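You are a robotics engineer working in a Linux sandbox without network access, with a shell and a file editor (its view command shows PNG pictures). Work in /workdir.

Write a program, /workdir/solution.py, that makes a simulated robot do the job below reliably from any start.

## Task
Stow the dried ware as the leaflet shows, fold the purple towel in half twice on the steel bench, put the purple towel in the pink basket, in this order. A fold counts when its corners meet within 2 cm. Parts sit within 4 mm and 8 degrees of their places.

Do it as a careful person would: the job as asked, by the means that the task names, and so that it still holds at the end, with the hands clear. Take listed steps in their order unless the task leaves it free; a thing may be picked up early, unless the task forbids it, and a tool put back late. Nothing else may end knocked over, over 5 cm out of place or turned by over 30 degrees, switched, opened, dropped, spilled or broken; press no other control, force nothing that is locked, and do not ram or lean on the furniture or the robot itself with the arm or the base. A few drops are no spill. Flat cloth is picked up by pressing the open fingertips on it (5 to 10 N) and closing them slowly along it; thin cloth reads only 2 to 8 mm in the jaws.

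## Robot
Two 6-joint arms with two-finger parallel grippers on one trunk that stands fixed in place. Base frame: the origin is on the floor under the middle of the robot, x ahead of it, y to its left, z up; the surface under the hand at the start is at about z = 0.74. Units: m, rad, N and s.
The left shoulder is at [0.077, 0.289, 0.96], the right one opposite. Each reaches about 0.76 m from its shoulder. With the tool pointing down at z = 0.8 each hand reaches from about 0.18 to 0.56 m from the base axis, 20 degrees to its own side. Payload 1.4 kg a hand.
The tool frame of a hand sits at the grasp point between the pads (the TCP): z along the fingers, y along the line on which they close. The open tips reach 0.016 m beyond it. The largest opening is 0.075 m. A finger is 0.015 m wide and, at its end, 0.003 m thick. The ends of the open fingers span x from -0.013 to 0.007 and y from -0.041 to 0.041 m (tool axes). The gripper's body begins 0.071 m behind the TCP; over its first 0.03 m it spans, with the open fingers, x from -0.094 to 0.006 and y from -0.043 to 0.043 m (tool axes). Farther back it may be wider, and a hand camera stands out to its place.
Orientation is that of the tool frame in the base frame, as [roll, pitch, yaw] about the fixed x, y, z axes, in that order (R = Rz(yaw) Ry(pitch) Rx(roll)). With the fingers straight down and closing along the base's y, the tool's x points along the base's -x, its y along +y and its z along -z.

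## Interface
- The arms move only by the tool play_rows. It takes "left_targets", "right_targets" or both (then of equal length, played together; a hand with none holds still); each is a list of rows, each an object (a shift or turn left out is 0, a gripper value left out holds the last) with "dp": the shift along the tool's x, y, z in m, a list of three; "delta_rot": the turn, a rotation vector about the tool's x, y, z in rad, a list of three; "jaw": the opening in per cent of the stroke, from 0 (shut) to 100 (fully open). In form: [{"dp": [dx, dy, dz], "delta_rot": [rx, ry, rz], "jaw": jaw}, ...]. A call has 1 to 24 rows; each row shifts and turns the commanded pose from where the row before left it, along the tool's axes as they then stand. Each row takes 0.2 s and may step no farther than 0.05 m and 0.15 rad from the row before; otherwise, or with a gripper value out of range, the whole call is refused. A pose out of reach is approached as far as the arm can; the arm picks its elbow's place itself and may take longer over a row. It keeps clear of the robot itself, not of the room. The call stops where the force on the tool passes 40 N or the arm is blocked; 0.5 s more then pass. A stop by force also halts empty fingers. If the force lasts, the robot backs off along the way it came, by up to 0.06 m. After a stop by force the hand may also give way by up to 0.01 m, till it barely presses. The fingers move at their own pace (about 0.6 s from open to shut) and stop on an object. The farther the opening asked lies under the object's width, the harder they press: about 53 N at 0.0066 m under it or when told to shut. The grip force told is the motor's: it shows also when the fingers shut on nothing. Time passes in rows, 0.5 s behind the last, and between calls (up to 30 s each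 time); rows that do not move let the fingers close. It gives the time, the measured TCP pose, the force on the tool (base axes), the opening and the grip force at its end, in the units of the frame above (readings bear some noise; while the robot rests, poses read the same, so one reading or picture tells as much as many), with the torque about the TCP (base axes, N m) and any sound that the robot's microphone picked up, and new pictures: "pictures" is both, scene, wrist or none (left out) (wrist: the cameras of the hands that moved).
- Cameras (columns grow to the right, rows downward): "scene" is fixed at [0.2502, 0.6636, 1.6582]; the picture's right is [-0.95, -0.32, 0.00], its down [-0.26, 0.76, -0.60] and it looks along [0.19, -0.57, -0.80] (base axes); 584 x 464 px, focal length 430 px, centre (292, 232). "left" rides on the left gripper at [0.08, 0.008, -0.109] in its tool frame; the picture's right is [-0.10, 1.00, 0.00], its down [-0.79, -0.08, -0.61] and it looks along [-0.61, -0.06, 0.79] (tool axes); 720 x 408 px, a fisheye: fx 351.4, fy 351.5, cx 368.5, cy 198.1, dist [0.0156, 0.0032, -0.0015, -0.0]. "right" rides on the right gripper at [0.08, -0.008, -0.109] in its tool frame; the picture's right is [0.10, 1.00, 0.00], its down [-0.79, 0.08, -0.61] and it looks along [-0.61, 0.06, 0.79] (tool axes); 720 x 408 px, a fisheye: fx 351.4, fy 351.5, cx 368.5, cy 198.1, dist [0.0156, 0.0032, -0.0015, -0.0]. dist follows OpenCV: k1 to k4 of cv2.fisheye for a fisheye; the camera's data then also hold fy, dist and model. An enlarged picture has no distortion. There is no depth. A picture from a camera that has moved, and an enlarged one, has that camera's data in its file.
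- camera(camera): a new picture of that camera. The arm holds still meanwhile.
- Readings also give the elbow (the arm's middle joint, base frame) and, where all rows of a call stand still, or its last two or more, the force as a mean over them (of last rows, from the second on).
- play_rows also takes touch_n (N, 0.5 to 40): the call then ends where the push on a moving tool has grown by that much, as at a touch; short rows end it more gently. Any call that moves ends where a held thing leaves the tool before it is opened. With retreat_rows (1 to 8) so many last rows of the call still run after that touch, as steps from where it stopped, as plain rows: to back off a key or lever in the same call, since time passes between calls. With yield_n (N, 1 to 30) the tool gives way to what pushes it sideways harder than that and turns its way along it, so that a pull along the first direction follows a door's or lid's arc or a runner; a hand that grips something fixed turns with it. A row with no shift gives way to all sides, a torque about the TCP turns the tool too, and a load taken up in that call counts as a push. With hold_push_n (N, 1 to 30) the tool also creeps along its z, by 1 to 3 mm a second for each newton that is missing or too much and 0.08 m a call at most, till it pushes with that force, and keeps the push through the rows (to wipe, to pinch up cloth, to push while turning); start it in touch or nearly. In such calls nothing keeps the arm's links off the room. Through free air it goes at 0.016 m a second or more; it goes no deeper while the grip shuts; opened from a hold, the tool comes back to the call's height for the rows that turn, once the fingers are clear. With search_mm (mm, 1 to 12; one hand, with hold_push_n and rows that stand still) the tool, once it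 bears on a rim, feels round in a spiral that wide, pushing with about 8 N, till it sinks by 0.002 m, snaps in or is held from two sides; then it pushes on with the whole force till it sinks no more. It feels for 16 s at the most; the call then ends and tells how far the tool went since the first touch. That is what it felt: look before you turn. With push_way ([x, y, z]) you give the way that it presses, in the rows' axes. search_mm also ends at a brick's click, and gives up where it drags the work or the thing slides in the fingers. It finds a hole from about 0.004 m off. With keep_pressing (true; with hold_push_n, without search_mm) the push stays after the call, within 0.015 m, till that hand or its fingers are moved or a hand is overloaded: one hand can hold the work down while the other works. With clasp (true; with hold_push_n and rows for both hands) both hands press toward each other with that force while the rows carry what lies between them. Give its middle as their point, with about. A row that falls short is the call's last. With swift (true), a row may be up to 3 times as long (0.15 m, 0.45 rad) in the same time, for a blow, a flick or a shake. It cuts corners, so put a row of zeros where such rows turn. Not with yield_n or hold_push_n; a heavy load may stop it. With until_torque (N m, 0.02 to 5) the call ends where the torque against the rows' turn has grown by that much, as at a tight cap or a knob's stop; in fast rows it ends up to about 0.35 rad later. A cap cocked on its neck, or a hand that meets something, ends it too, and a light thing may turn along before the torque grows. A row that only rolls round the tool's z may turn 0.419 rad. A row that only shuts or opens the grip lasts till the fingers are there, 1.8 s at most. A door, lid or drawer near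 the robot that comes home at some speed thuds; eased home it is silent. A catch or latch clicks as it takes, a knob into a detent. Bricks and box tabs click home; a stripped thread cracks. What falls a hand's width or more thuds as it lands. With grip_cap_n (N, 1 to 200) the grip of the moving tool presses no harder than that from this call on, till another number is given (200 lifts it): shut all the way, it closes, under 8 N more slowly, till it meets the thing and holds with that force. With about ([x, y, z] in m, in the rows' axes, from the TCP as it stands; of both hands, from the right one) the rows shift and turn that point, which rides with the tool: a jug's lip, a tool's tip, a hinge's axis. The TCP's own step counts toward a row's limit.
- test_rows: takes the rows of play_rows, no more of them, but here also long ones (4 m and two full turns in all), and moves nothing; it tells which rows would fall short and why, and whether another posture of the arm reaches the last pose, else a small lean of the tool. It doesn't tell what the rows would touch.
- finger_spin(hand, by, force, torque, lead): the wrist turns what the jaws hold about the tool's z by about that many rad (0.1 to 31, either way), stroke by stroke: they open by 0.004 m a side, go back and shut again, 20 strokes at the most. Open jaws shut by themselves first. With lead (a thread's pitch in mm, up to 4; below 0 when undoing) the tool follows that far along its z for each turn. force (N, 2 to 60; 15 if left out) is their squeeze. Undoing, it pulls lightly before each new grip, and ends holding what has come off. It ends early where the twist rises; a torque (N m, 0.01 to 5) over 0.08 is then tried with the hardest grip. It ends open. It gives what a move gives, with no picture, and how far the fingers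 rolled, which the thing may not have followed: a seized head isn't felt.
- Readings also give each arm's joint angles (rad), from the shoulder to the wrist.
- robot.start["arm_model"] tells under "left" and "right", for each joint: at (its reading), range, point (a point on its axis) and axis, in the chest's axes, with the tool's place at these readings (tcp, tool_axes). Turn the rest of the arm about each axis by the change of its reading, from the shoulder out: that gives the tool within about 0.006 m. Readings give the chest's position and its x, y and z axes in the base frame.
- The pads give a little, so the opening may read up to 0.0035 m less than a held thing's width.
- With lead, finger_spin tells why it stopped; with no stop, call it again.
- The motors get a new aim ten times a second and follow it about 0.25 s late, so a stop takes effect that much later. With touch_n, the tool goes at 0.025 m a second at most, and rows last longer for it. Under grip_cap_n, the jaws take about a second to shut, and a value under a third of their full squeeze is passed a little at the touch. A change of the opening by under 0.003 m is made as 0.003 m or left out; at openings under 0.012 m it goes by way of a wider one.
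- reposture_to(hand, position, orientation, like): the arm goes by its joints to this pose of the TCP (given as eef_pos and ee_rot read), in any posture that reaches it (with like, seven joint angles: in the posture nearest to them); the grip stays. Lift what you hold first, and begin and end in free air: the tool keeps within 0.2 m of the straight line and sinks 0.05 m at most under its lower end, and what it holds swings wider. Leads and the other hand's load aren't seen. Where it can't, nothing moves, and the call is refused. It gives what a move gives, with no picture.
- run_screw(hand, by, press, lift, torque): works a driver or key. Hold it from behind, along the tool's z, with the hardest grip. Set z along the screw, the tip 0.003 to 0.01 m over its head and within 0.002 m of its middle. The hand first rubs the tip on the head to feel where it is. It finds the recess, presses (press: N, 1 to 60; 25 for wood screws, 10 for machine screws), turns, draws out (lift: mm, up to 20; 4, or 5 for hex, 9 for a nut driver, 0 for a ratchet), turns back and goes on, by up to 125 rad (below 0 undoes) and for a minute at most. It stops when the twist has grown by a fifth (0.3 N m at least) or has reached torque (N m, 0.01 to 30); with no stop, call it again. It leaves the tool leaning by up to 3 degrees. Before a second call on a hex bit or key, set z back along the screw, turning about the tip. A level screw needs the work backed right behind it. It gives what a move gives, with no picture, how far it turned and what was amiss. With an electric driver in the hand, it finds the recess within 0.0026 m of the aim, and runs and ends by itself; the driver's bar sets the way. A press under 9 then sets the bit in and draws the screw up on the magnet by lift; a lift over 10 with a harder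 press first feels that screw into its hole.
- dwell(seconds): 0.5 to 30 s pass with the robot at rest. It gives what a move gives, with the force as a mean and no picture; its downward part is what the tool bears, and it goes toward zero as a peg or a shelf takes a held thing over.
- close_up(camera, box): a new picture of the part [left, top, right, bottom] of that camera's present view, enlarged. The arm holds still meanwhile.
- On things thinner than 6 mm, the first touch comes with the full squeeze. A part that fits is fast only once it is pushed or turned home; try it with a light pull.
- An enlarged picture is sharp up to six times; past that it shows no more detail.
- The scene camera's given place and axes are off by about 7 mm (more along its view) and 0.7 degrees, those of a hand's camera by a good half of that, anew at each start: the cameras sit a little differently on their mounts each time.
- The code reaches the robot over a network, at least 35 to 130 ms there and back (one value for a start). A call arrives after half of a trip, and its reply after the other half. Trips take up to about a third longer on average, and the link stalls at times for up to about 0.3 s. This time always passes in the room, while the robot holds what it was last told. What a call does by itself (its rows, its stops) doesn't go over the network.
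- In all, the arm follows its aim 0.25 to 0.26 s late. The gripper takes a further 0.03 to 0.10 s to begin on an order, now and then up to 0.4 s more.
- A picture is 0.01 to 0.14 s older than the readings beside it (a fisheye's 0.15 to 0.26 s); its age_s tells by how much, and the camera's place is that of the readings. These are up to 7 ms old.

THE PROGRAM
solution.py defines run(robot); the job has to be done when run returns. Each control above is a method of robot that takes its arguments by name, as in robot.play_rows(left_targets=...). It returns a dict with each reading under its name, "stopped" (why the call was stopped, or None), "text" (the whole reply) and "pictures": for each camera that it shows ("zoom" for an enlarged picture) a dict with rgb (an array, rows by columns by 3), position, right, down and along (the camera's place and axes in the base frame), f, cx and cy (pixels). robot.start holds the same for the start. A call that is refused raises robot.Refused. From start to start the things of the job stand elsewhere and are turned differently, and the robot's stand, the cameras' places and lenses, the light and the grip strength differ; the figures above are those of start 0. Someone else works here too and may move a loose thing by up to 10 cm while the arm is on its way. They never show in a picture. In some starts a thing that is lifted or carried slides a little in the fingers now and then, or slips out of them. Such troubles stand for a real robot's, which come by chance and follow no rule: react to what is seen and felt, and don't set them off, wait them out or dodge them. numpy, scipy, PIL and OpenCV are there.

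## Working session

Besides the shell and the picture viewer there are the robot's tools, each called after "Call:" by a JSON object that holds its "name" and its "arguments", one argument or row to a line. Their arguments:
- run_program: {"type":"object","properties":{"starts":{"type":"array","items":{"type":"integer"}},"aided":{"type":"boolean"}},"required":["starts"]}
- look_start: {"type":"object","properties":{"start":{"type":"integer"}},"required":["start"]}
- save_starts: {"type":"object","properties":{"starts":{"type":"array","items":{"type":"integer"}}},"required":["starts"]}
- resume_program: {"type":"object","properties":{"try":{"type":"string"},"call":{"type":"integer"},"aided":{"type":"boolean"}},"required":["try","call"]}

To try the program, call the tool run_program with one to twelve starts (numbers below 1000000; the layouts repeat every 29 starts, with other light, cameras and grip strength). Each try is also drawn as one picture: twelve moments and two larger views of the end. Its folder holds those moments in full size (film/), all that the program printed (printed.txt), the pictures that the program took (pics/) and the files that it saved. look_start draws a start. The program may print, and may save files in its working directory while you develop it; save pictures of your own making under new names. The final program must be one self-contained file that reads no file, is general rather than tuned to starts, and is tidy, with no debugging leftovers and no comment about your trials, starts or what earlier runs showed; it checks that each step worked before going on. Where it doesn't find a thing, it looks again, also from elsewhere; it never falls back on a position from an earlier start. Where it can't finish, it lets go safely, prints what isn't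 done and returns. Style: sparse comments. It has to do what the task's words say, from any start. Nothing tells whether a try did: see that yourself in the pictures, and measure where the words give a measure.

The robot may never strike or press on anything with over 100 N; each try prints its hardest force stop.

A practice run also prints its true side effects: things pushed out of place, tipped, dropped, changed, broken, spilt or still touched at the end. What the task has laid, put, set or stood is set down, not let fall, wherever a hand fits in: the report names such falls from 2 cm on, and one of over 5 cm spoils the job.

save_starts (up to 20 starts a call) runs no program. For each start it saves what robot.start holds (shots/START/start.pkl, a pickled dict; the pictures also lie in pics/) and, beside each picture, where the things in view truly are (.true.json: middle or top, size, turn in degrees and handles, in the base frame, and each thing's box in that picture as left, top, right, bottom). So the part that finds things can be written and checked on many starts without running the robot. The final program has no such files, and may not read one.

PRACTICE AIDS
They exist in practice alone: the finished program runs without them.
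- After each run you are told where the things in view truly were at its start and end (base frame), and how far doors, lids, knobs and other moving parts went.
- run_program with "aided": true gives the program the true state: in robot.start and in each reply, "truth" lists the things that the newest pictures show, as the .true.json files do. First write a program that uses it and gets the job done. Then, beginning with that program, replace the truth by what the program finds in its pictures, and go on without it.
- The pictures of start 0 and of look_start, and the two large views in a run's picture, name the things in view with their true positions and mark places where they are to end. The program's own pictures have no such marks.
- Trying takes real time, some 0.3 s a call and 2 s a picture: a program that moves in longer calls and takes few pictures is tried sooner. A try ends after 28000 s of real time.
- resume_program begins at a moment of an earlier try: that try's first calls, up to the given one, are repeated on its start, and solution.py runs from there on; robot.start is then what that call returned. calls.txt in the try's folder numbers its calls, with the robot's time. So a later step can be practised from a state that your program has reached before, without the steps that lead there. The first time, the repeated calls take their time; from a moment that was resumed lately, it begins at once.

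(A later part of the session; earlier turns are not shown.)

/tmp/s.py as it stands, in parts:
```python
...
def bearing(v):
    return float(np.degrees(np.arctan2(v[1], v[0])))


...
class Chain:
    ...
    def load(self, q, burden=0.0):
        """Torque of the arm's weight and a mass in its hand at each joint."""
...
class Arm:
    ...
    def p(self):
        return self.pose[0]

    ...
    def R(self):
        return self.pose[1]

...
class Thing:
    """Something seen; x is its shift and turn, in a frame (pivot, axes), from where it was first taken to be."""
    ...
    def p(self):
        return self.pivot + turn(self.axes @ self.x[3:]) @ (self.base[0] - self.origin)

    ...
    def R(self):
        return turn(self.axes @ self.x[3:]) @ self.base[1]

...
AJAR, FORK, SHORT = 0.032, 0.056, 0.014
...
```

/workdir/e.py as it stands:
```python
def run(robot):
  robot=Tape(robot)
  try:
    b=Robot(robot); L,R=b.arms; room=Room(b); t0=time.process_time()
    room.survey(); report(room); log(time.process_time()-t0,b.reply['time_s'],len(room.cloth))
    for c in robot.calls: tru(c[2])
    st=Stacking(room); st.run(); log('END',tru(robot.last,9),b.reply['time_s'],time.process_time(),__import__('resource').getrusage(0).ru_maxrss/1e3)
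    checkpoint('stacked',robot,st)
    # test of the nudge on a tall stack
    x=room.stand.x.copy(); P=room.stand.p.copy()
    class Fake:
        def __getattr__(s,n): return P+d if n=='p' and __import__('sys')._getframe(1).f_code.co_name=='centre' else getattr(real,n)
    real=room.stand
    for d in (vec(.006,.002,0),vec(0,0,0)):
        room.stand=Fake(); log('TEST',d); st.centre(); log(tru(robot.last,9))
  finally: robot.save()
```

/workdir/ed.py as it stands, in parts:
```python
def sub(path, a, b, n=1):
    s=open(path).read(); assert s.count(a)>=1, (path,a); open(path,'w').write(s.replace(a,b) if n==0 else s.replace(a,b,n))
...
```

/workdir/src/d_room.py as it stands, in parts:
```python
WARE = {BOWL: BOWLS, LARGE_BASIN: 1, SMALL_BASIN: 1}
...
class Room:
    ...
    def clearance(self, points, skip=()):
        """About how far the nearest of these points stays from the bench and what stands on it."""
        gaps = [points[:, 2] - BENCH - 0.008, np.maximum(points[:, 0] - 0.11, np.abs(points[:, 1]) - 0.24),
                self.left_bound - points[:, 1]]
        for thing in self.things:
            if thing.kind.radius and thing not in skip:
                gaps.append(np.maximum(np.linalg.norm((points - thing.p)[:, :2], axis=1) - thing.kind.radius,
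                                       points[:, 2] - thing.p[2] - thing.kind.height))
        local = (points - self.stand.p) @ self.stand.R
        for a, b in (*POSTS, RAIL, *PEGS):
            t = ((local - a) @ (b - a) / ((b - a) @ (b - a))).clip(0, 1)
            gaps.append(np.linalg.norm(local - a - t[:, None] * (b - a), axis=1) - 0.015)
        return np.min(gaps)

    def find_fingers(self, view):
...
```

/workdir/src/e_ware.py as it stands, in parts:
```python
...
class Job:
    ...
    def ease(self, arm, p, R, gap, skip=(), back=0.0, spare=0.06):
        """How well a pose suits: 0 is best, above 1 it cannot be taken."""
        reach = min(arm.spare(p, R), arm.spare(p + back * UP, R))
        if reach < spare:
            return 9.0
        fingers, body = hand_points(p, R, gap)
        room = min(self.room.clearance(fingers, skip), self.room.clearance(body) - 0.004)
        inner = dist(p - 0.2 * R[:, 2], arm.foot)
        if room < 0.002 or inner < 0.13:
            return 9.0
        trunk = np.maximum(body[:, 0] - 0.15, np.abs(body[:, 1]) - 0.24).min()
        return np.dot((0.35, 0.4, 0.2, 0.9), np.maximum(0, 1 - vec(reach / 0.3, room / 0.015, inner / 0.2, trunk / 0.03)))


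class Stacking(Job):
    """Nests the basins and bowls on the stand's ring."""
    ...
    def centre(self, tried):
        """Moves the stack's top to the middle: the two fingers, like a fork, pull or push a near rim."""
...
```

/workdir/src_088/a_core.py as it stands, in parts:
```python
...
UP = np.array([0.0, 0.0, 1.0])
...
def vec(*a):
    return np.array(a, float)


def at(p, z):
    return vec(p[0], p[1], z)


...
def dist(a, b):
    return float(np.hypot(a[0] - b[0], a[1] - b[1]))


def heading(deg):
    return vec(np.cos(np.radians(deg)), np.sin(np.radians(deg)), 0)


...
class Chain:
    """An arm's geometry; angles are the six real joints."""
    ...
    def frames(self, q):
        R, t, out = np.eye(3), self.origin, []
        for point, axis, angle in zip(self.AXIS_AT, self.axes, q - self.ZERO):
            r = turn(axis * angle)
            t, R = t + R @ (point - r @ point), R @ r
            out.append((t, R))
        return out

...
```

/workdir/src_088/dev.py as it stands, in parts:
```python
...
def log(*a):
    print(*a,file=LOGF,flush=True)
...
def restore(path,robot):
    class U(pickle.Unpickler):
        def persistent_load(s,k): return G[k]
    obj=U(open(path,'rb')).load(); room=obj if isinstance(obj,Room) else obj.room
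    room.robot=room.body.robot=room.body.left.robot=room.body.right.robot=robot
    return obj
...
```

```bash
cd /workdir && cat src/a_core.py; grep -n "POSTS\|RAIL\|PEGS" src/*.py | head -20; cat src/dev.py | head -150
```

```text
"""Stows the ware on its stand, folds the towel twice and puts it in the basket."""
from contextlib import suppress
from itertools import islice, product

import cv2
import numpy as np
from scipy import ndimage
from scipy.spatial.transform import Rotation

BENCH = 0.74
TIP = 0.016
OPEN = 0.075
BOWLS, LADLES = 6, 3
UP = np.array([0.0, 0.0, 1.0])


class GiveUp(Exception):
    """A step cannot be finished."""


    """An attempt went wrong; it may work after a new look."""


class OutOfReach(Again):
    """An arm cannot take a pose."""


def vec(*a):
    return np.array(a, float)


def at(p, z):
    return vec(p[0], p[1], z)


def unit(v):
    v = np.asarray(v, float)
    return v / (np.linalg.norm(v, axis=-1, keepdims=True) + 1e-12)


def dist(a, b):
    return float(np.hypot(a[0] - b[0], a[1] - b[1]))


def heading(deg):
    return vec(np.cos(np.radians(deg)), np.sin(np.radians(deg)), 0)


def bearing(v):
    return float(np.degrees(np.arctan2(v[1], v[0])))


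def wrap(deg):
    return (deg + 180) % 360 - 180


def turn(v):
    return cv2.Rodrigues(np.asarray(v, float).reshape(3, 1))[0]


def turn_of(R):
    return Rotation.from_matrix(R).as_rotvec()


def about(axis, deg):
    return turn(unit(axis) * np.radians(deg))


def tool(az=0.0, tilt=0.0, roll=0.0):
    """Tool axes: fingers leaning by tilt from straight down toward az, then rolled."""
    return about(UP, az) @ about((0, 1, 0), -tilt) @ about(UP, roll) @ np.diag([-1.0, 1.0, -1.0])


class Chain:
    """An arm's geometry; angles are the six real joints."""

    AXIS_AT = np.array([[0.06, 0, 0], [0.08, 0, 0], [0.08, 0, 0.264],
                        [0.325, 0, 0.324], [0.399, 0, 0.324], [0.434, 0, 0.324]])
    TCP_AT = vec(0.5653, 0, 0.28)
    TCP_AXES = np.array([[0, 0, 1.0], [0, 1, 0], [-1, 0, 0]])
    ZERO = vec(0, 0, np.pi / 2, 0, np.pi / 2, 0)
    MASSES = ((1.3, vec(0.08, 0, 0.13)), (0.9, vec(0.2, 0, 0.315)), (0.45, vec(0.38, 0, 0.35)),
              (0.4, vec(0.42, 0, 0.325)), (0.7, vec(0.49, 0, 0.31)))

    def __init__(self, side, start):
        self.sign = s = 1 if side == "left" else -1
        self.origin = np.round(start["chest position"], 3) + vec(0, 0.3 * s, 0)
        self.axes = np.array([[0, 0, -s], [0, 1, 0], [0, 1, 0], [0, 1, 0], [0, 0, s], [-s, 0, 0]], float)
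        self.range = np.delete(np.array(start["arm_model"][side]["range"]), 2, axis=0)

    def frames(self, q):
        R, t, out = np.eye(3), self.origin, []
        for point, axis, angle in zip(self.AXIS_AT, self.axes, q - self.ZERO):
            r = turn(axis * angle)
            t, R = t + R @ (point - r @ point), R @ r
            out.append((t, R))
        return out

    def pose(self, q):
        t, R = self.frames(q)[-1]
        return t + R @ self.TCP_AT, R @ self.TCP_AXES

    def load(self, q, burden=0.0):
        """Torque of the arm's weight and a mass in its hand at each joint."""
        frames, torque = self.frames(q), np.zeros(6)
        mass, moment = burden, burden * (frames[5][0] + frames[5][1] @ self.TCP_AT)
        for i in range(5, 0, -1):
            (t, R), (m, centre) = frames[i], self.MASSES[i - 1]
            mass, moment = mass + m, moment + m * (t + R @ centre)
            lever, axis = moment - mass * (t + R @ self.AXIS_AT[i]), R @ self.axes[i]
            torque[i] = 9.81 * (axis[1] * lever[0] - axis[0] * lever[1])
        return torque

    def solve(self, p, R):
        """Joint angles for a pose, and how far (rad) the elbow is from straight; below 0: out of reach."""
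        w = p - 0.1663 * R[:, 2] - 0.044 * R[:, 0] - self.origin - self.AXIS_AT[0]
        az = np.arctan2(w[1], w[0])
        out, side = vec(np.cos(az), np.sin(az), 0), vec(-np.sin(az), np.cos(az), 0)
        z = R[:, 2]
        yaw, pitch = np.arcsin(np.clip(z @ side, -1, 1)), np.arctan2(-z[2], z @ out)
        r, h = w @ out - 0.074 * np.cos(pitch) - 0.02, w[2] + 0.074 * np.sin(pitch)
        a, b, d = 0.264, 0.2522, np.hypot(r, h)
        shoulder = np.pi / 2 - np.arctan2(h, r) - np.arccos(np.clip((a * a + d * d - b * b) / (2 * a * d), -1, 1))
        elbow = np.pi + 0.2402 - np.arccos(np.clip((a * a + b * b - d * d) / (2 * a * b), -1, 1))
        x0 = -(out * np.sin(pitch) + UP * np.cos(pitch))
        roll = np.arctan2(R[:, 0] @ np.cross(z, x0), R[:, 0] @ x0)
        q = vec(-self.sign * az, shoulder, elbow, pitch - shoulder - elbow + np.pi / 2,
                np.pi / 2 + self.sign * yaw, -self.sign * roll)
        return q, 12 * (a + b - d)


class Camera:
    """A picture with the place and axes (right, down, along) it was taken from."""

    def __init__(self, data, p=None, R=None):
        self.data, self.rgb = data, data["rgb"]
        self.p = np.array(data["position"], float) if p is None else p
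        if R is None:
            u, _, v = np.linalg.svd(np.c_[data["right"], data["down"], data["along"]])
            R = u @ v
        self.R = R
        self.f = vec(data["f"], data.get("fy", data["f"]))
        self.centre = vec(data["cx"], data["cy"])
        self.dist = data.get("dist")
        self.size = vec(*self.rgb.shape[1::-1])
        self.room = np.ones(self.rgb.shape[:2], np.float32)

    def _bend(self, t):
        k, t2 = self.dist, t * t
        return t * (1 + t2 * (k[0] + t2 * (k[1] + t2 * (k[2] + t2 * k[3]))))

    def project(self, points):
        d = (np.asarray(points, float) - self.p) @ self.R
        if self.dist is None:
            return self.centre + self.f * d[..., :2] / np.maximum(d[..., 2:], 1e-4)
        r = np.hypot(d[..., :1], d[..., 1:2]) + 1e-12
        return self.centre + self.f * d[..., :2] / r * self._bend(np.arctan2(r, d[..., 2:]))

    def rays(self, pixels):
        m = (np.asarray(pixels, float) - self.centre) / self.f
        if self.dist is None:
            return unit(np.concatenate([m, np.ones_like(m[..., :1])], -1)) @ self.R.T
        t = r = np.hypot(m[..., :1], m[..., 1:]) + 1e-12
        for _ in range(6):
            t = t + r - self._bend(t)
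        return np.concatenate([m / r * np.sin(t), np.cos(t)], -1) @ self.R.T

    def on_level(self, pixels, z):
        d = self.rays(pixels)
        return self.p + d * ((z - self.p[2]) / np.minimum(d[..., 2:], -1e-3))

    def sees(self, pixels, margin=3):
        return np.all((pixels > margin) & (pixels < self.size - margin), axis=-1)


def sample(image, pixels):
    flat = np.asarray(pixels, np.float32).reshape(-1, 2)
    grid = np.r_[flat, np.zeros((-len(flat) % 512 or 512, 2), np.float32)].reshape(-1, 512, 2) - 0.5
    out = cv2.remap(image, grid[..., 0], grid[..., 1], cv2.INTER_LINEAR, borderMode=cv2.BORDER_REPLICATE)
    return out.reshape((-1,) + image.shape[2:])[:len(flat)].reshape(np.shape(pixels)[:-1] + image.shape[2:])
src/c_sight.py:92:POSTS = [(vec(0.075, y, 0.01), vec(0.075, y, 0.26)) for y in (-0.102, -0.337)]
src/c_sight.py:93:RAIL = vec(0.075, -0.116, 0.275), vec(0.075, -0.323, 0.275)
src/c_sight.py:94:PEGS = [(vec(0.075, y, 0.275), vec(0.019, y, 0.281)) for y in (-0.137, -0.217, -0.297)]
src/c_sight.py:95:STAND = Kind("stand", np.concatenate([RING.outline, *[rod(a, b, 0.005, 0.018) for a, b in (*POSTS, RAIL)],
src/c_sight.py:96:                                      *[rod(0.8 * a + 0.2 * b, b, 0.002, 0.007) for a, b in PEGS],
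src/d_room.py:91:        for a, b in (*POSTS, RAIL, *PEGS):
src/f_ladles.py:5:FROM_RAIL, HOLE_PLAY = 0.0343, 0.0058
src/f_ladles.py:86:        self.arm = self.nearest_arm(room.stand.point(*PEGS[1][1]))
src/f_ladles.py:205:    def on_peg(self, peg, forward=FROM_RAIL, drop=HOLE_PLAY):
src/f_ladles.py:207:        stand, (root, tip) = self.room.stand, PEGS[peg]
src/f_ladles.py:228:        p = stand.point(*(PEGS[peg][1] - back * heading(aside) - 0.012 * UP))
src/f_ladles.py:234:        for forward in (FROM_RAIL, 0.02, 0.046):
src/f_ladles.py:236:            fits.append((view.polish(ladle, first=3000) - 0.02 * (forward != FROM_RAIL), forward - ladle.x[0]))
src/f_ladles.py:285:            p, R = self.holding(held, self.on_peg(peg, FROM_RAIL, drop))
src/f_ladles.py:354:                elif abs(forward - FROM_RAIL) < 0.0028 or shifts == 3:

import pickle, os, time
np.set_printoptions(precision=4,suppress=True,linewidth=200)
LOGF=open('log.txt','w')
def log(*a):
    print(*a,file=LOGF,flush=True)
def state(b,tag='',arms=None):
    for a in arms or b.arms:
        p,R=a.pose; g=a.goal()
        log('%6.1f'%b.reply['time_s'],tag,a.side[0],p,'err',np.round((p-g[0])*1000,1),np.round(np.degrees(turn_of(R@g[1].T)),1),'F',a.force,'gap',a.gap,b.reply[a.side+'_grip_force'],b.reply['stopped'] or '')
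def things(rep,name): return [t for t in rep.get('truth',[]) if name in t['name']]
class Tape:
    "records every call, so that a run can be replayed offline"
    def __init__(s,robot): s.r=robot; s.start=robot.start; s.calls=[]; s.Refused=robot.Refused; s.truth={}
    def __getattr__(s,name):
        def f(**k):
            r=getattr(s.r,name)(**k); s.calls.append((name,k,dict(r,pictures={c:dict(p,rgb=None) for c,p in r.get('pictures',{}).items()}))); s.last=r
            if r.get('stopped'): log('   STOP',name,r['stopped'])
            return r
        return f
    def save(s): pickle.dump((s.start,s.calls),open('tape.pkl','wb'))
def szoom(robot,P,w):
    c=Camera(robot.start['pictures']['scene'])
    u,v=c.project(P); w=w*c.f[0]/np.linalg.norm(P-c.p); h=w*464/584
    u=np.clip(u,w/2,584-w/2); v=np.clip(v,h/2,464-h/2)
    return robot.close_up(camera='scene',box=[int(u-w/2),int(v-h/2),int(u+w/2),int(v+h/2)])
def wzoom(room,view,P,w):
    u,v=view.project(P); h=min(w,400); u=np.clip(u,w/2,720-w/2); v=np.clip(v,h/2,408-h/2)
    return View(room.robot.close_up(camera=view.arm.side,box=[int(u-w/2),int(v-h/2),int(u+w/2),int(v+h/2)])['pictures']['zoom'],view.arm)
def report(room):
    for a in room.body.arms:
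        log(a.side,'off',np.degrees(a.x[:6]).round(2),'foot',(a.x[6:9]*1e3).round(1),np.degrees(a.x[9:11]).round(2),'mount',(a.x[11:14]*1e3).round(1),np.degrees(a.x[14:17]).round(2),'sag',np.degrees(a.x[17:]).round(2))
    log(' '.join(v.arm.side[0]+':'+''.join(t.kind.name[0] for t in v.marks) for v in room.views))
    log([(t.kind.name,*np.round(t.p[:2]*1e3).astype(int).tolist()) for t in room.things])
STANDXY=[]
def tr(rep,kind,near):
    for t in things(rep,'stand'): STANDXY[:]=[vec(*t['centre'][:2],.74)+(0,.1247,0)]
    T=things(rep,{'bowl':'bowl','small basin':'small nest','large basin':'large nest'}[kind.name])
    if T and STANDXY:
        T=sorted(T,key=lambda t:np.linalg.norm(vec(*t['centre'])-near-(0,0,.2)) if dist(t['centre'],near)<.12 else 9)[:1]
        log('   TRUE',[(np.round((vec(*t['centre'])-STANDXY[0])*1e3,1).tolist(),t['tilt']) for t in T])

def tru(rep,last=2):
    for t in things(rep,'stand'): STANDXY[:]=[vec(*t['centre'][:2],.74)+(0,.1247,0)]
    T=[t for t in rep.get('truth',[]) if ('bowl' in t['name'] or 'basin' in t['name']) and STANDXY and dist(t['centre'],STANDXY[0])<.03]
    T.sort(key=lambda t:t['centre'][2]+(-.02 if 'large' in t['name'] else -.01 if 'small' in t['name'] else 0))
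    return ' '.join('%s(%.0f %.0f %.0f|%d,%.0f)'%(t['name'][0].upper(),*((vec(*t['centre'])-STANDXY[0])*1e3-(0,0,t['size'][2]*500)),t['tilt'],(t['yaw']+11.25)%22.5-11.25) for t in T[-last:])
def checkpoint(name,robot,obj):
    room=obj if isinstance(obj,Room) else obj.room; r=room.robot
    room.robot=room.body.robot=room.body.left.robot=room.body.right.robot=None
    for v in room.views: v.shed()
    import types,sys
    class P(pickle.Pickler):
        def persistent_id(s,o):
            if isinstance(o,(type,Kind)):
                for k,v in G.items():
                    if v is o: return k
    P(open(name+'.ck','wb')).dump(obj); log('checkpoint',name,len(robot.calls))
    room.robot=room.body.robot=room.body.left.robot=room.body.right.robot=r
def restore(path,robot):
    class U(pickle.Unpickler):
        def persistent_load(s,k): return G[k]
    obj=U(open(path,'rb')).load(); room=obj if isinstance(obj,Room) else obj.room
    room.robot=room.body.robot=room.body.left.robot=room.body.right.robot=robot
    return obj
G=globals()
def lnear(rep,p):
    T=things(rep,'ladle'); return min(T,key=lambda t:np.linalg.norm(vec(*t['centre'])-p)) if T else None
def ltru(rep,p):
    t=lnear(rep,p); return t and '(%.0f %.0f %.0f) yaw %d tilt %d'%(*(vec(*t['centre'])*1e3),t['yaw'],t['tilt'])
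LCENTRE=vec(.09,0,.009)
def lerr(rep,l):
    t=lnear(rep,l.point(*LCENTRE))
    return t and 'err%s yaw %d/%d tilt %d/%.0f'%(((l.point(*LCENTRE)-t['centre'])*1e3).round(0),t['yaw'],bearing(l.R[:,0]),t['tilt'],np.degrees(np.arccos((l.R@CUP_AXES)[2,2])))
def htru(rep):
    for t in things(rep,'stand'): STANDXY[:]=[vec(*t['centre'][:2],.74)+(0,.1247,0)]
    return ' '.join('(%.0f %.0f %.0f|%d,%d)'%(*((vec(*t['centre'])-STANDXY[0])*1e3),t['yaw'],t['tilt']) for t in things(rep,'ladle') if t['centre'][2]>.82)
def variant(tag):
    i=0
    while True:
        try: os.mkdir('/workdir/var/%s_%d'%(tag,i)); return i
        except FileExistsError: i+=1
def towel(rep,room):
    for t in things(rep,'stand'): STANDXY[:]=[vec(*t['centre'][:2],.74)+(0,.1242,0)]
    T=things(rep,'towel')
    if T: return np.array(T[0]['own_corners'])+at(room.stand.p-STANDXY[0],0),T[0]
    return None,None
def tlog(tag,rep,room):
    c,t=towel(rep,room)
    log('%6.1f'%room.body.reply['time_s'],tag,t and ' | '.join('%.0f %.0f %.0f'%tuple((p-(0,0,.74))*1e3) for p in c)+' open %.2f top %.0f'%(t['lies_open'],(t['top_z']-.74)*1e3),'gap',*['%.1f'%(a.gap*1e3) for a in room.body.arms]); return c
def resumed(robot,path):
    room=restore(path,robot); b=room.body; b.take(robot.start)
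    for a in b.arms: a.aim=a.read_pose()
    STANDXY[:]=[room.sxy]; return room
def tipzoom(room,arm,w=260,name=None):
    cam=Camera(dict(rgb=np.zeros((408,720,3)),f=351.4,cx=360,cy=204,dist=[.0156,.0032,-.0015,0]),*arm.camera_in_hand()); u,v=cam.project(vec(0,0,.012))
    return room.robot.close_up(camera=arm.side,box=[int(u-w/2),int(max(0,v-w/2)),int(u+w/2),int(max(0,v-w/2)+w)])
TUNE={}; SHOTS=[]
def keep(tag,job,views,shape):
    c=tlog(tag,job.room.robot.last,job.room) if tag=='see' else towel(job.room.robot.last,job.room)[0]
    if tag=='see' and c is not None: log('   GAPS',gaps(c))
    SHOTS.append([dict(tag=tag,data=dict(v.data,rgb=cv2.imencode('.png',v.rgb)[1]),p=v.p,R=v.R,hand=v.hand,gap=v.gap,truth=c,around=shape and shape.middle) for v in views])
def gaps(c):
    d=np.linalg.norm((c[:,None]-c)[...,:2],axis=2)
    return ' '.join('%s%s(%.0f %.0f %.0f)'%('ABCD'[i],'ABCD'[j],*((c[j]-c[i])*1e3)) for i in range(4) for j in range(i+1,4) if d[i,j]<.07)
def rel(tag,p,job,way,across,which):
    c=towel(job.room.robot.last,job.room)[0]
    if c is not None: log('   REL',tag,' '.join('%s(%.0f %.0f %.0f)'%(k,(c['ABCD'.index(k)]-p)@way*1e3,(c['ABCD'.index(k)]-p)@across*1e3,(c['ABCD'.index(k)][2]-.74)*1e3) for k in which))
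def own(job,facing):
    c,t=towel(job.room.robot.last,job.room); R=about(UP,-facing-90)
    return t and ' '.join('%s(%.0f %.0f %.0f)'%('ABCD'[j],*(R@(c[j]-c[0])*1e3)) for j in (1,2,3))+' top %.0f MAX %.0f'%((t['top_z']-.74)*1e3,np.linalg.norm(c[:,None]-c,axis=2).max()*1e3)
def peek(job,arm,P,az,tilt,distance=.16,w=150):
    "a close side view of a place"
    p,R=job.room.vantage(arm,P,tool(az,tilt),distance,28)
    job.travel(arm,p,R,.86,jaw=OPEN,rest=3); v=job.room.snap(arm); u=v.project(P); h=w
    x,y=np.clip(u[0],w/2,720-w/2),np.clip(u[1],h/2,408-h/2)
    return job.room.robot.close_up(camera=arm.side,box=[int(x-w/2),int(y-h/2),int(x+w/2),int(y+h/2)])
def ytru(rep,thing):
    T=[t for t in rep.get('truth',[]) if ('bowl' in t['name'] or 'basin' in t['name'])]
    if not T or thing.kind is LADLE: return ''
    t=min(T,key=lambda t:np.linalg.norm(vec(*t['centre'])-thing.point(0,0,.027)))
    return 'yawerr %.1f'%((t['yaw']-bearing(thing.R[:,0])+11.25)%22.5-11.25)
def quick(room):
    "clears the left tray without looking"
    st=Stacking(room); b=room.body; arm=b.left; st.park(b.right); st.look_at_ring(arm,24,-90)
    for i,t in enumerate(sorted([t for t in room.all_of(BOWL) if t.p[1]>room.stand.p[1]],key=lambda t:dist(t.p,room.stand.p))):
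      seat=at(room.stand.p,BENCH+.012+.012*i); high=BENCH+.08+.012*i
      for k in range(3):
       try:
        for _ in range(3):
            p,R=pinch_pose(t,*st.plan(arm,t,seat))
            st.travel(arm,p-.03*R[:,2]+.03*UP,R,.88,jaw=AJAR+.008,rest=2); old=t.p; t=st.relocate(room.look(arm),t)
            if dist(old,t.p)<.01: break
        p,R=pinch_pose(t,*st.plan(arm,t,seat))
        b.move({arm:[(p-.02*R[:,2],R),(p,R)]},step=.015,rest=1); b.grip([arm],0,3)
        held=(BOWL,R.T@(t.p-p),R.T@t.R); room.forget(t); arm.burden=.2
        first=st.holding(arm,held,at(t.p,high)); spin=st.best_spin(arm,held,seat,high); last=st.holding(arm,held,at(seat,high),spin)
        b.move({arm:[first,last,st.holding(arm,held,seat+.006*UP,spin)]},step=.03,rest=1)
        b.grip([arm],.016,1); arm.burden=0; b.move({arm:[(arm.goal()[0]-.025*arm.R[:,2],None),(arm.goal()[0]-.03*arm.R[:,2]+.04*UP,None)]},step=.02)
        break
       except Again as e:
        log('quick',e); st.withdraw(arm); b.anchor([arm])
        if t not in room.things: break
    st.park(arm)
def trayerr(job):
    T=[t for t in things(job.room.robot.last,'tray') if t['centre'][1]>.1]
    if T and STANDXY:
        t=T[0]; p=vec(*t['centre'])+at(job.room.stand.p-STANDXY[0],0); a=np.radians(t['yaw']+90)
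        log('   REL rim err %.1f yaw %d/%.1f at %.0f'%((job.rim-(p[1]-.155+(job.far-.12-p[0])*a))*1e3,t['yaw']+90,bearing(job.tray.R[:,0]),(t['centre'][1]-STANDXY[0][1])*1e3-266.5))
Arm.force=property(lambda s:np.array(s.reply[s.side+"_force"],float))
```

```bash
cd /workdir && cat mk.sh e11.py; grep -l "arm was blocked" runs/*/log.txt | tail -30; for f in $(grep -l "arm was blocked" runs/*/log.txt | tail -30); do grep -H -B1 "STOP.*arm was blocked" $f | cut -c1-170; done | tail -60
```

```text
#!/bin/bash
# dev build: core + dev helpers + e.py
cat src/[a-h]_*.py src/dev.py ${1:-e.py} > solution.py; python3 -m py_compile solution.py
real_run=run
def staged(cls,tag):
  class S(cls):
    def run(s):
      r=s.room.robot
      for c in r.calls: tru(c[2]); towel(c[2],s.room)
      s.room.sxy=STANDXY[0]
      if tag=='1': report(s.room)
      else: s.body.dwell(); checkpoint('room'+tag,r,s.room)
      try: super().run()
      except Exception as e: log('END',tag,repr(e),s.body.reply['time_s']); raise
      log('DONE'+tag,tru(r.last,9) if tag=='1' else htru(r.last),s.body.reply['time_s'],'wall %.0f'%(time.time()-T0))
  return S
T0=time.time()
STEPS=[(n,staged(c,str(i+1))) for i,(n,c) in enumerate(STEPS)]
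def run(robot):
  robot=Tape(robot)
  try: real_run(robot)
  finally: log('wall %.0f cpu %.0f'%(time.time()-T0,time.process_time())); robot.save(); pickle.dump(SHOTS,open('shots.pkl','wb'))
runs/007_start1/log.txt
runs/010_start0/log.txt
runs/035_start1/log.txt
runs/042_start9/log.txt
runs/090_start182/log.txt
runs/090_start189/log.txt
runs/090_start199/log.txt
runs/010_start0/log.txt-plan bowl (110, 1, 0)
runs/010_start0/log.txt:   STOP play_rows stopped in row 13 (left hand): the arm was blocked (forearm on something outside); the commanded pose is now the measured one
runs/010_start0/log.txt-   moved 0.0016297428573811676
runs/010_start0/log.txt:   STOP play_rows stopped in row 3 (left hand): the arm was blocked; the commanded pose is now the measured one
runs/010_start0/log.txt:   STOP play_rows stopped in row 6 (left hand): the arm was blocked (forearm on something outside); the commanded pose is now the measured one
--
runs/010_start0/log.txt-   miss [-10.437  -31.7117 -29.3493]
runs/010_start0/log.txt:   STOP play_rows stopped in row 5 (left hand): the arm was blocked (forearm on something outside); the commanded pose is now the measured one
runs/035_start1/log.txt:   STOP play_rows stopped in row 4 (right hand): the arm was blocked; the commanded pose is now the measured one
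runs/042_start9/log.txt-   pinches [(0, 12, 0.0), (20, 12, 0.54)]
runs/042_start9/log.txt:   STOP play_rows stopped in row 15 (left hand): the arm was blocked (hand on the other arm); the commanded pose is now the measured one
runs/090_start182/log.txt-   nudge right [-0.21 -0.98 -0.  ] x0.0 37.0
runs/090_start182/log.txt:   STOP play_rows stopped in row 13 (right hand): the arm was blocked (forearm on something outside); the commanded pose is now the measured one
runs/090_start189/log.txt-   nudge right [0.21 0.98 0.  ] x0.0 43.0
runs/090_start189/log.txt:   STOP play_rows stopped in row 3 (right hand): the arm was blocked (forearm on something outside); the commanded pose is now the measured one
--
runs/090_start189/log.txt-   nudge right [0.21 0.98 0.  ] x0.0 43.0
runs/090_start189/log.txt:   STOP play_rows stopped in row 14 (right hand): the arm was blocked (forearm on something outside); the commanded pose is now the measured one
runs/090_start199/log.txt-   nudge right [0.31 0.95 0.  ] x0.0 43.0
runs/090_start199/log.txt:   STOP play_rows stopped in row 6 (right hand): the arm was blocked (forearm on something outside); the commanded pose is now the measured one
```

```bash
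cd /workdir && python3 - <<'E'
import pickle
s,calls=pickle.load(open('runs/090_start199/tape.pkl','rb'))
for i,(n,k,r) in enumerate(calls):
    if r.get('stopped') and 'blocked' in r['stopped']:
        print(i,n,r['text']); print([ (t['name'],t['centre'],t['size'],t['yaw']) for t in r['truth'] if 'stand' in t['name']])
        print(calls[i-1][0],calls[i-1][2]['right_eef_pos'])
E
ls runs/090_start199/film; grep -n "blocked" runs/089_start18[29]/calls.txt | cut -c1-250
```

```text
59 play_rows time_s: 103.1
left_eef_pos: [0.2591, 0.3244, 0.9701]
left_ee_rot: [-3.133, -0.073, -3.129]
left_force: [0.7, 0.1, 0.3]
left_ft_torque: [-0.01, 0.02, -0.01]
left_finger_gap: 0.0316
left_grip_force: 0.2
left_joint angles: [-0.105, -0.037, 0.0, 1.916, 1.337, 1.569, -0.091]
left_elbow: [0.07, 0.301, 1.224]
right_eef_pos: [0.6651, -0.0479, 0.8626]
right_ee_rot: [-2.784, 0.878, -1.643]
right_force: [-5.4, -1.4, 4.5]
right_ft_torque: [0.11, -0.41, 0.01]
right_finger_gap: 0.0564
right_grip_force: 0.0
right_joint angles: [0.297, 1.159, 0.0, 0.719, 0.489, 0.991, -0.792]
right_elbow: [0.311, -0.2241, 1.066]
right joints allow a turn about the tool's z of: [0.524, -1.222]
the right forearm leant on something, up to 40 N
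chest position: [-0.0004, -0.0001, 0.9601]
chest axes: [[1.0, 0.0, 0.0003], [0.0, 1.0, 0.0], [-0.0003, 0.0, 1.0]]
hardest press of base, trunk or arm so far: 40 N
stops so far: 1
stopped in row 6 (right hand): the arm was blocked (forearm on something outside); the commanded pose is now the measured one
[('ware stand', [0.645, -0.13, 0.881], [0.445, 0.196, 0.283], -90.0)]
play_rows [0.6575, -0.0511, 0.8441]
00_0s.png
01_48s.png
02_76s.png
03_115s.png
04_164s.png
05_226s.png
06_287s.png
07_398s.png
08_564s.png
09_733s.png
10_818s.png
11_953s.png
```

```bash
cd /workdir && cat > t97.py <<'E'
import pickle,glob,re,sys,numpy as np
exec(open('src/a_core.py').read())
POSTS = [(vec(0.075, y, 0.01), vec(0.075, y, 0.26)) for y in (-0.102, -0.337)]
RAIL = vec(0.075, -0.116, 0.275), vec(0.075, -0.323, 0.275)
PEGS = [(vec(0.075, y, 0.275), vec(0.019, y, 0.281)) for y in (-0.137, -0.217, -0.297)]
def links(ch,q):
    fr=ch.frames(q)
    return [fr[i][0]+fr[i][1]@ch.AXIS_AT[i] for i in (2,3,4,5)]
def segd(P,a,b):
    t=((P-a)@(b-a)/((b-a)@(b-a))).clip(0,1); return np.linalg.norm(P-a-t[:,None]*(b-a),axis=1)
out=[]
for f in sorted(glob.glob('runs/0[6-9]*/tape.pkl')):
    try: s,calls=pickle.load(open(f,'rb'))
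    except Exception as e: continue
    S=None
    for n,k,r in calls:
        for t in r.get('truth',[]):
            if 'stand' in t['name']: S=vec(*t['centre'][:2],.74)+(0,.1242,0); yaw=t['yaw']
        if S is not None: break
    ch=Chain('right',s) if 'arm_model' in s else None
    for i,(n,k,r) in enumerate(calls):
        l=[x for x in r.get('text','').split('\n') if 'leant' in x]
        if S is not None and ch and 'right_joint angles' in r and n=='play_rows' and 'right_targets' in k:
            q=np.delete(np.array(r['right_joint angles']),2); L=links(ch,q)
            P=np.array([L[0]+(L[1]-L[0])*u for u in np.linspace(0,1,26)]); P=P-S
            d=np.array([segd(P,a,b) for a,b in (*POSTS,RAIL,*PEGS)])
            W=np.array([L[1]+(L[2]-L[1])*u for u in np.linspace(0,1,6)]+[L[3]])-S
            dw=np.array([segd(W,a,b) for a,b in (*POSTS,RAIL,*PEGS)])
            j=np.unravel_index(d.argmin(),d.shape); jw=np.unravel_index(dw.argmin(),dw.shape)
            out.append((min(d.min(),dw.min()),f[5:-9],i,r['time_s'],d.min(),j,dw.min(),jw,l,P[j[1]].round(3)))
        elif l: print(f,i,l)
out.sort(key=lambda o:o[0])
for o in out[:40]+[o for o in out[40:] if o[8]]: print(o[1],o[2],o[3],'fore %.0f'%(o[4]*1e3),[int(x) for x in o[5]],'wrist %.0f'%(o[6]*1e3),[int(x) for x in o[7]],o[8],o[9])
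print(len(out))
E
time python3 t97.py
```

```text
runs/079_start122/tape.pkl 103 ['the left forearm leant on something, up to 4 N']
085_start143 390 751.3 fore 116 [3, 25] wrist 19 [3, 6] [] [-0.083 -0.172  0.325]
090_start189 57 104.7 fore 88 [3, 25] wrist 38 [3, 5] ['the right forearm leant on something, up to 43 N'] [-0.061 -0.151  0.314]
090_start189 54 100.8 fore 92 [3, 25] wrist 42 [3, 5] ['the right forearm leant on something, up to 25 N'] [-0.058 -0.151  0.328]
090_start189 60 112.3 fore 96 [3, 25] wrist 44 [3, 5] ['the right forearm leant on something, up to 28 N'] [-0.057 -0.147  0.339]
090_start189 61 113.3 fore 96 [3, 25] wrist 45 [3, 5] ['the right forearm leant on something, up to 10 N'] [-0.057 -0.147  0.339]
085_start143 392 762.6 fore 94 [5, 25] wrist 45 [4, 6] [] [-0.059 -0.257  0.315]
090_start189 62 115.0 fore 118 [3, 25] wrist 47 [3, 6] ['the right forearm leant on something, up to 9 N'] [-0.061 -0.171  0.36 ]
090_start189 56 103.6 fore 84 [3, 25] wrist 51 [3, 5] ['the right forearm leant on something, up to 38 N'] [-0.06  -0.15   0.303]
090_start189 63 116.4 fore 147 [3, 25] wrist 52 [3, 6] [] [-0.065 -0.172  0.396]
085_start143 395 766.3 fore 131 [5, 25] wrist 52 [5, 6] [] [-0.073 -0.281  0.372]
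085_start143 394 764.8 fore 113 [5, 25] wrist 54 [5, 5] [] [-0.076 -0.281  0.34 ]
090_start182 97 155.8 fore 119 [3, 25] wrist 55 [3, 6] ['the right forearm leant on something, up to 32 N'] [-0.065 -0.17   0.358]
085_start152 491 1194.6 fore 154 [3, 25] wrist 56 [3, 6] [] [-0.075 -0.144  0.403]
085_start152 483 1138.7 fore 157 [5, 25] wrist 59 [5, 6] [] [-0.075 -0.306  0.406]
085_start143 393 763.4 fore 90 [5, 25] wrist 59 [4, 6] [] [-0.058 -0.258  0.308]
085_start152 458 998.2 fore 156 [5, 25] wrist 59 [5, 6] [] [-0.077 -0.306  0.404]
087_start164 169 291.1 fore 100 [3, 25] wrist 61 [3, 5] [] [-0.07  -0.128  0.325]
090_start199 62 106.8 fore 150 [3, 25] wrist 67 [3, 6] [] [-0.102 -0.169  0.363]
087_start164 161 281.3 fore 101 [3, 25] wrist 67 [3, 5] [] [-0.075 -0.13   0.317]
090_start199 59 103.1 fore 116 [3, 25] wrist 69 [3, 5] ['the right forearm leant on something, up to 40 N'] [-0.094 -0.144  0.309]
090_start199 60 104.1 fore 117 [3, 25] wrist 69 [3, 5] ['the right forearm leant on something, up to 10 N'] [-0.094 -0.144  0.308]
087_start164 167 288.1 fore 92 [3, 25] wrist 71 [3, 4] [] [-0.071 -0.134  0.298]
090_start199 56 98.4 fore 118 [3, 25] wrist 71 [3, 5] ['the right forearm leant on something, up to 15 N'] [-0.091 -0.145  0.324]
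083_start136 181 317.6 fore 85 [3, 25] wrist 72 [3, 3] [] [-0.048 -0.094  0.31 ]
083_start136 183 320.2 fore 103 [3, 25] wrist 73 [3, 5] [] [-0.049 -0.088  0.341]
083_start136 180 316.7 fore 85 [3, 25] wrist 73 [3, 3] [] [-0.048 -0.094  0.31 ]
087_start164 168 289.1 fore 92 [3, 25] wrist 74 [3, 4] [] [-0.072 -0.133  0.295]
087_start163 159 276.3 fore 106 [3, 25] wrist 74 [3, 5] [] [-0.052 -0.088  0.342]
087_start164 163 283.4 fore 94 [3, 25] wrist 74 [3, 4] [] [-0.073 -0.128  0.298]
087_start163 167 285.7 fore 108 [3, 25] wrist 75 [3, 5] [] [-0.052 -0.086  0.345]
087_start163 165 282.9 fore 92 [3, 25] wrist 75 [3, 4] [] [-0.053 -0.093  0.319]
090_start199 58 100.8 fore 112 [3, 25] wrist 75 [3, 5] ['the right forearm leant on something, up to 29 N'] [-0.091 -0.144  0.298]
083_start136 182 318.6 fore 86 [3, 25] wrist 75 [3, 3] [] [-0.05  -0.093  0.308]
087_start164 166 287.1 fore 94 [3, 25] wrist 76 [3, 4] [] [-0.074 -0.132  0.292]
087_start155 62 113.2 fore 102 [3, 25] wrist 76 [3, 5] [] [-0.061 -0.098  0.331]
087_start163 166 283.9 fore 93 [3, 25] wrist 76 [3, 4] [] [-0.055 -0.094  0.317]
087_start163 164 281.9 fore 92 [3, 25] wrist 77 [3, 3] [] [-0.054 -0.092  0.315]
087_start155 60 110.5 fore 88 [3, 25] wrist 77 [3, 3] [] [-0.06  -0.107  0.304]
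087_start155 54 104.0 fore 103 [3, 25] wrist 77 [3, 5] [] [-0.063 -0.1    0.33 ]
087_start164 164 284.4 fore 94 [3, 25] wrist 77 [3, 4] [] [-0.074 -0.126  0.294]
090_start199 61 105.4 fore 132 [3, 25] wrist 77 [3, 6] ['the right forearm leant on something, up to 14 N'] [-0.102 -0.168  0.324]
090_start189 58 108.2 fore 211 [3, 25] wrist 194 [3, 5] ['the right forearm leant on something, up to 15 N'] [-0.165 -0.053  0.34 ]
18862
real	0m12.819s
user	0m12.353s
sys	0m0.235s
```

```bash
cd /workdir && cat > t98.py <<'E'
import pickle,glob,re,sys,os,numpy as np
os.chdir('/workdir/v')
src=''.join(open(f).read() for f in sorted(glob.glob('/workdir/src/[a-h]_*.py')))+open('/workdir/src/dev.py').read()
exec(src)
def segd(P,a,b):
    t=((P-a)@(b-a)/((b-a)@(b-a))).clip(0,1); return np.linalg.norm(P-a-t[:,None]*(b-a),axis=1)
out=[]
for d in sorted(glob.glob('/workdir/runs/087*')+glob.glob('/workdir/runs/090*')+glob.glob('/workdir/runs/088*')):
    if not os.path.exists(d+'/room2.ck') or not os.path.exists(d+'/tape.pkl'): continue
    s,calls=pickle.load(open(d+'/tape.pkl','rb'))
    room=restore(d+'/room2.ck',None)
    L=open(d+'/log.txt').read(); t1=float(re.search(r'DONE1.* ([\d.]+) wall',L).group(1)) 
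    for i,(n,k,r) in enumerate(calls):
        l=[x[-8:] for x in r.get('text','').split('\n') if 'leant' in x]
        if n!='play_rows': continue
        for arm in room.body.arms:
            if arm.side+'_targets' not in k: continue
            arm.reply=r; arm.slack=np.zeros(6); p,R=arm.pose
            w=p-0.1663*R[:,2]-0.044*R[:,0]; loc=((w-room.stand.p)@room.stand.R)[None]
            dd=[segd(loc,a,b)[0] for a,b in (*POSTS,RAIL,*PEGS)]
            ph='nudge' if abs(arm.gap-FORK)<.003 and r['time_s']<t1 else 'ware' if r['time_s']<t1 else 'later'
            out.append((min(dd),d[14:],i,r['time_s'],arm.side,ph,int(np.argmin(dd)),l,(loc[0]*1e3).round(),round(bearing(R[:,2])),round(np.degrees(np.arccos(-R[2,2])))))
out.sort(key=lambda o:o[0])
for ph in ('nudge','ware','later'):
    seen={}
    for o in out:
        if o[5]==ph and (seen.get(o[1],0)<(3 if ph=='nudge' else 1) and len(seen)<12 or o[7]):
            seen[o[1]]=seen.get(o[1],0)+1; print('%.0f'%(o[0]*1e3),*o[1:])
E
time python3 t98.py; grep -n "ease(" src/*.py
```

```text
43 090_start189 57 104.7 right nudge 3 [' to 43 N'] [ -21. -138.  265.] 65 55
48 090_start189 54 100.8 right nudge 3 [' to 25 N'] [ -28. -143.  270.] 72 48
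51 090_start189 60 112.3 right nudge 3 [' to 28 N'] [ -32. -141.  278.] 75 44
52 087_start164 169 291.1 right nudge 3 [] [ -21. -117.  256.] 78 43
54 090_start189 56 103.6 right nudge 3 [' to 38 N'] [ -25. -140.  250.] 68 51
59 087_start164 161 281.3 right nudge 3 [] [ -27. -119.  248.] 79 43
63 090_start182 97 155.8 right nudge 3 [' to 32 N'] [ -36. -167.  290.] 77 37
65 090_start199 59 103.1 right nudge 3 [' to 40 N'] [ -39. -134.  253.] 62 52
67 090_start199 56 98.4 right nudge 3 [' to 15 N'] [ -45. -138.  261.] 68 46
69 087_start164 167 288.1 right nudge 3 [] [ -23. -123.  229.] 78 43
72 090_start199 58 100.8 right nudge 3 [' to 29 N'] [ -40. -135.  239.] 64 50
73 087_start155 62 113.2 right nudge 3 [] [-37. -94. 262.] 70 28
73 087_start155 54 104.0 right nudge 3 [] [-39. -96. 261.] 70 28
76 087_start163 159 276.3 right nudge 3 [] [-29. -78. 273.] 69 31
77 087_start163 167 285.7 right nudge 3 [] [-28. -76. 277.] 69 31
78 090_start196 144 231.6 right nudge 3 [] [-30. -78. 266.] 71 31
79 087_start163 165 282.9 right nudge 3 [] [-31. -84. 250.] 71 31
80 087_start155 60 110.5 right nudge 3 [] [ -36. -104.  234.] 71 29
82 090_start196 136 222.5 right nudge 3 [] [-33. -75. 264.] 69 31
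84 087_start161 135 239.4 right nudge 3 [] [-26. -67. 272.] 69 28
84 090_start196 143 230.1 right nudge 3 [] [-32. -86. 239.] 70 31
84 087_start159 151 282.1 right nudge 3 [] [-26. -67. 269.] 69 28
87 087_start161 127 230.4 right nudge 3 [] [-29. -65. 266.] 69 28
87 087_start161 134 237.9 right nudge 3 [] [-28. -75. 241.] 70 28
88 087_start159 143 272.0 right nudge 3 [] [-27. -65. 258.] 71 27
89 087_start159 150 280.2 right nudge 3 [] [-28. -75. 238.] 69 28
91 088_start170 262 463.6 right nudge 3 [] [-57. -91. 258.] 57 40
91 088_start170 211 380.8 right nudge 3 [] [-57. -94. 254.] 57 37
97 090_start198 65 107.0 right nudge 3 [] [ -71. -124.  248.] 60 43
98 088_start170 254 454.7 right nudge 3 [] [-61. -91. 247.] 57 39
102 090_start198 57 97.8 right nudge 3 [] [ -74. -123.  242.] 61 43
102 087_start157 87 153.7 right nudge 3 [] [ -81. -122.  268.] 57 28
51 090_start189 61 113.3 right ware 3 [' to 10 N'] [ -32. -141.  277.] 75 44
65 090_start199 60 104.1 right ware 3 [' to 10 N'] [ -40. -134.  252.] 62 52
67 090_start189 62 115.0 right ware 3 ['p to 9 N'] [ -39. -167.  297.] 76 43
80 090_start199 61 105.4 right ware 3 [' to 14 N'] [ -55. -162.  263.] 66 48
117 088_start167 30 71.7 right ware 5 [] [ -70. -353.  230.] -110 41
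119 090_start191 30 66.0 right ware 5 [] [ -85. -331.  233.] -100 41
123 090_start193 22 47.4 right ware 3 [] [-103. -120.  285.] 34 24
123 088_start169 254 392.8 right ware 3 [] [-94. -89. 283.] 7 38
124 087_start164 22 54.0 right ware 3 [] [-104. -120.  283.] 34 24
125 087_start162 22 52.1 right ware 3 [] [-105. -120.  283.] 35 24
126 087_start160 22 53.6 right ware 3 [] [-105. -119.  284.] 34 25
127 087_start161 28 68.3 right ware 5 [] [ -59. -384.  230.] -110 42
127 090_start182 22 44.8 right ware 3 [] [-107. -120.  287.] 34 24
127 087_start155 28 68.9 right ware 5 [] [ -59. -385.  231.] -110 41
197 090_start189 58 108.2 right ware 3 [' to 15 N'] [-156.  -47.  273.] 38 18
136 088_start173 422 754.0 right later 5 [] [ -84. -369.  231.] -123 2
141 088_start177 392 674.3 right later 5 [] [-103. -354.  239.] -86 2
145 087_start159 360 611.3 right later 3 [] [-126. -136.  292.] 0 90
147 090_start198 351 554.5 right later 5 [] [-104. -363.  235.] -124 2
148 087_start163 408 665.9 right later 4 [] [-129. -216.  293.] 0 90
148 088_start178 460 732.4 right later 5 [] [-129. -296.  293.] 0 90
149 087_start161 447 710.0 right later 3 [] [-129. -138.  294.] 0 90
149 087_start155 452 722.8 right later 4 [] [-129. -219.  294.] 0 89
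149 088_start170 536 897.0 right later 4 [] [-129. -216.  295.] 0 90
149 087_start160 470 780.6 right later 4 [] [-130. -218.  293.] 0 90
150 087_start165 376 604.3 right later 4 [] [-130. -216.  294.] 0 90
150 090_start182 454 690.9 right later 4 [] [-130. -218.  293.] 0 90
src/e_ware.py:103:            if self.ease(arm, p, R, OPEN) < 1:
src/e_ware.py:108:    def ease(self, arm, p, R, gap, skip=(), back=0.0, spare=0.06):
src/e_ware.py:151:                there = min(self.ease(arm, *pinch_pose(seated, a, side, lean), 0.02, self.stack, self.hover() - seat[2], 0.1)
src/e_ware.py:155:                    here, azimuth = min((self.ease(arm, *pinch_pose(thing, a, side, lean), AJAR, [thing], 0.07)
src/e_ware.py:236:            cost, spin = min((self.ease(arm, *self.holding(arm, held, seat, s), 0.02, self.stack, high - seat[2], spare)
src/e_ware.py:329:            if pose and score > 0.4 and off @ back > 0.0012 and self.ease(arm, *pose, FORK, self.stack) < 1:
src/f_ladles.py:123:        return min((self.ease(self.arm, p + 0.01 * UP, R, 0.04, [ladle], 0.06, 0.1) + max(lean / 100, -lean / 20), lean)
src/f_ladles.py:148:        costs = [self.ease(arm, *cup_pose(ladle, *c), 0.014, [ladle], 0.05) + abs(abs(c[0]) - 75) / 200 + c[2] / 80 for c in pinches]
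src/f_ladles.py:150:            plans = [(c + self.ease(arm, *cup_pose(laid, *pinch), 0.014, [ladle], 0.05), laid) for c, laid in landings if cost < 5]
src/f_ladles.py:281:    def release(self, held, peg):
src/f_ladles.py:301:                    return self.release(threaded, peg)
src/f_ladles.py:318:        self.release(held, peg)
real	0m11.534s
user	0m11.489s
sys	0m0.116s
```

```bash
cd /workdir && cp -r src src_090 && cat ed.py | head -20 && python3 - <<'E'
from ed import *
sub('src/d_room.py','''        local = (points - self.stand.p) @ self.stand.R
        for a, b in (*POSTS, RAIL, *PEGS):
            t = ((local - a) @ (b - a) / ((b - a) @ (b - a))).clip(0, 1)
            gaps.append(np.linalg.norm(local - a - t[:, None] * (b - a), axis=1) - 0.015)
        return np.min(gaps)
''','''        return min(np.min(gaps), self.off_rods(points) - 0.015)

    def off_rods(self, points):
        """How far the nearest of these points is from the stand's posts, rail and pegs."""
        local, gaps = (points - self.stand.p) @ self.stand.R, []
        for a, b in (*POSTS, RAIL, *PEGS):
            t = ((local - a) @ (b - a) / ((b - a) @ (b - a))).clip(0, 1)
            gaps.append(np.linalg.norm(local - a - t[:, None] * (b - a), axis=1))
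        return np.min(gaps)
''')
sub('src/e_ware.py','''        room = min(self.room.clearance(fingers, skip), self.room.clearance(body) - 0.004)
''','''        wrist = p + R @ WRIST + np.outer(np.linspace(0, 0.1, 5), UP)
        room = min(self.room.clearance(fingers, skip), self.room.clearance(body) - 0.004, self.room.off_rods(wrist) - 0.088)
''')
sub('src/a_core.py','''UP = np.array([0.0, 0.0, 1.0])
''','''UP = np.array([0.0, 0.0, 1.0])
WRIST = np.array([-0.044, 0.0, -0.1663])
''')
sub('src/a_core.py','''w = p - 0.1663 * R[:, 2] - 0.044 * R[:, 0] - self.origin''','''w = p + R @ WRIST - self.origin''')
E
cat > t99.py <<'E'
import pickle,glob,re,sys,os,numpy as np
os.chdir('/workdir/v')
src=''.join(open(f).read() for f in sorted(glob.glob('/workdir/%s/[a-h]_*.py'%sys.argv[1])))+open('/workdir/src/dev.py').read()
exec(src)
class Stop(Exception): pass
for d in sorted(glob.glob('/workdir/runs/090*'))[:12]:
    room=restore(d+'/room2.ck',None)
    st=Stacking(room)
    ware=sorted([t for t in room.things if t.kind.discs and t.kind in WARE and dist(t.p,room.stand.p)<.02],key=lambda t:t.p[2])
    rest=[t for t in room.things if t not in ware]
    row=[]
    for level in (1,2,3,5,8):
        worst=[]
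        for a in range(0,360,30):
            st.stack=[Thing(t.kind,at(room.stand.p+0.003*heading(a),t.p[2])) for t in ware[:level]]
            room.things=rest+st.stack
            got=[]
            def log(*x): got.append(x); raise Stop
            try: st.centre([])
            except Stop: pass
            worst.append(got[0][2]@heading(a) if got else 0)
        row.append(' '.join('%d'%min(9,w*10) for w in worst).replace(' ',''))
    print(d[-8:],room.stand.p[:2].round(3),*row)
E
python3 t99.py src_090 > v/o1.txt & python3 t99.py src > v/o2.txt; wait; cat v/o1.txt; echo; cat v/o2.txt
```

```text
def sub(path, a, b, n=1):
    s=open(path).read(); assert s.count(a)>=1, (path,a); open(path,'w').write(s.replace(a,b) if n==0 else s.replace(a,b,n))
def between(path, a, b, new):
    s=open(path).read(); i=s.index(a); j=len(s) if b is None else s.index(b,i); open(path,'w').write(s[:i]+new+s[j:])
start182 [0.592 0.046] 999999999999 999999999999 999850006999 999899999999 999899999999
start189 [0.596 0.046] 999999999999 999899999999 999850006999 999899999999 999899999999
start191 [0.585 0.043] 999999999999 999999999999 999970006999 999999999999 999999999999
start192 [ 0.601 -0.056] 999999999999 999999999999 999960005899 999999999999 999999999999
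start193 [0.581 0.042] 999999999999 999999999999 999970006999 999999999999 999999999999
start194 [ 0.594 -0.058] 999999999999 999999999999 999960005999 999999999999 999999999999
start195 [ 0.648 -0.   ] 999999999899 999999999899 999600004899 999899999899 998899999899
start196 [ 0.593 -0.056] 999999999999 999999999999 999960005999 999999999999 999999999999
start197 [ 0.589 -0.009] 999999999999 999999999999 999960007999 999999999999 999999999999
start198 [0.649 0.044] 999899999899 999799999899 999700000799 999799999899 898899999799
start199 [ 0.649 -0.004] 999999999999 999899999999 999840000489 999899999889 999899999847
start200 [ 0.638 -0.011] 999999999899 999999999899 999800004899 999899999899 999899999699

start182 [0.592 0.046] 999799999999 999799999999 999700006999 999799999999 999799999999
start189 [0.596 0.046] 999799999999 999799999999 999700006999 999799999999 999799999999
start191 [0.585 0.043] 999999999999 999999999999 999700006999 999999999999 999999999999
start192 [ 0.601 -0.056] 999899999899 999899999899 999840005899 999899999899 999899999899
start193 [0.581 0.042] 999999999999 999999999999 999700006999 999999999999 999999999999
start194 [ 0.594 -0.058] 999899999999 999899999999 999840005999 999899999999 999899999999
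start195 [ 0.648 -0.   ] 999999999899 999999999899 999600004899 999899999899 998899999899
start196 [ 0.593 -0.056] 999899999999 999899999999 999840005999 999899999999 999899999999
start197 [ 0.589 -0.009] 999999999999 999999999999 999600007999 999999999999 999999999999
start198 [0.649 0.044] 999899999899 999799999899 999700000799 999799999899 898899999799
start199 [ 0.649 -0.004] 999899999899 999899999899 999840000489 999899999889 999899999847
start200 [ 0.638 -0.011] 999999999899 999999999899 999800004899 999899999899 999899999699
```

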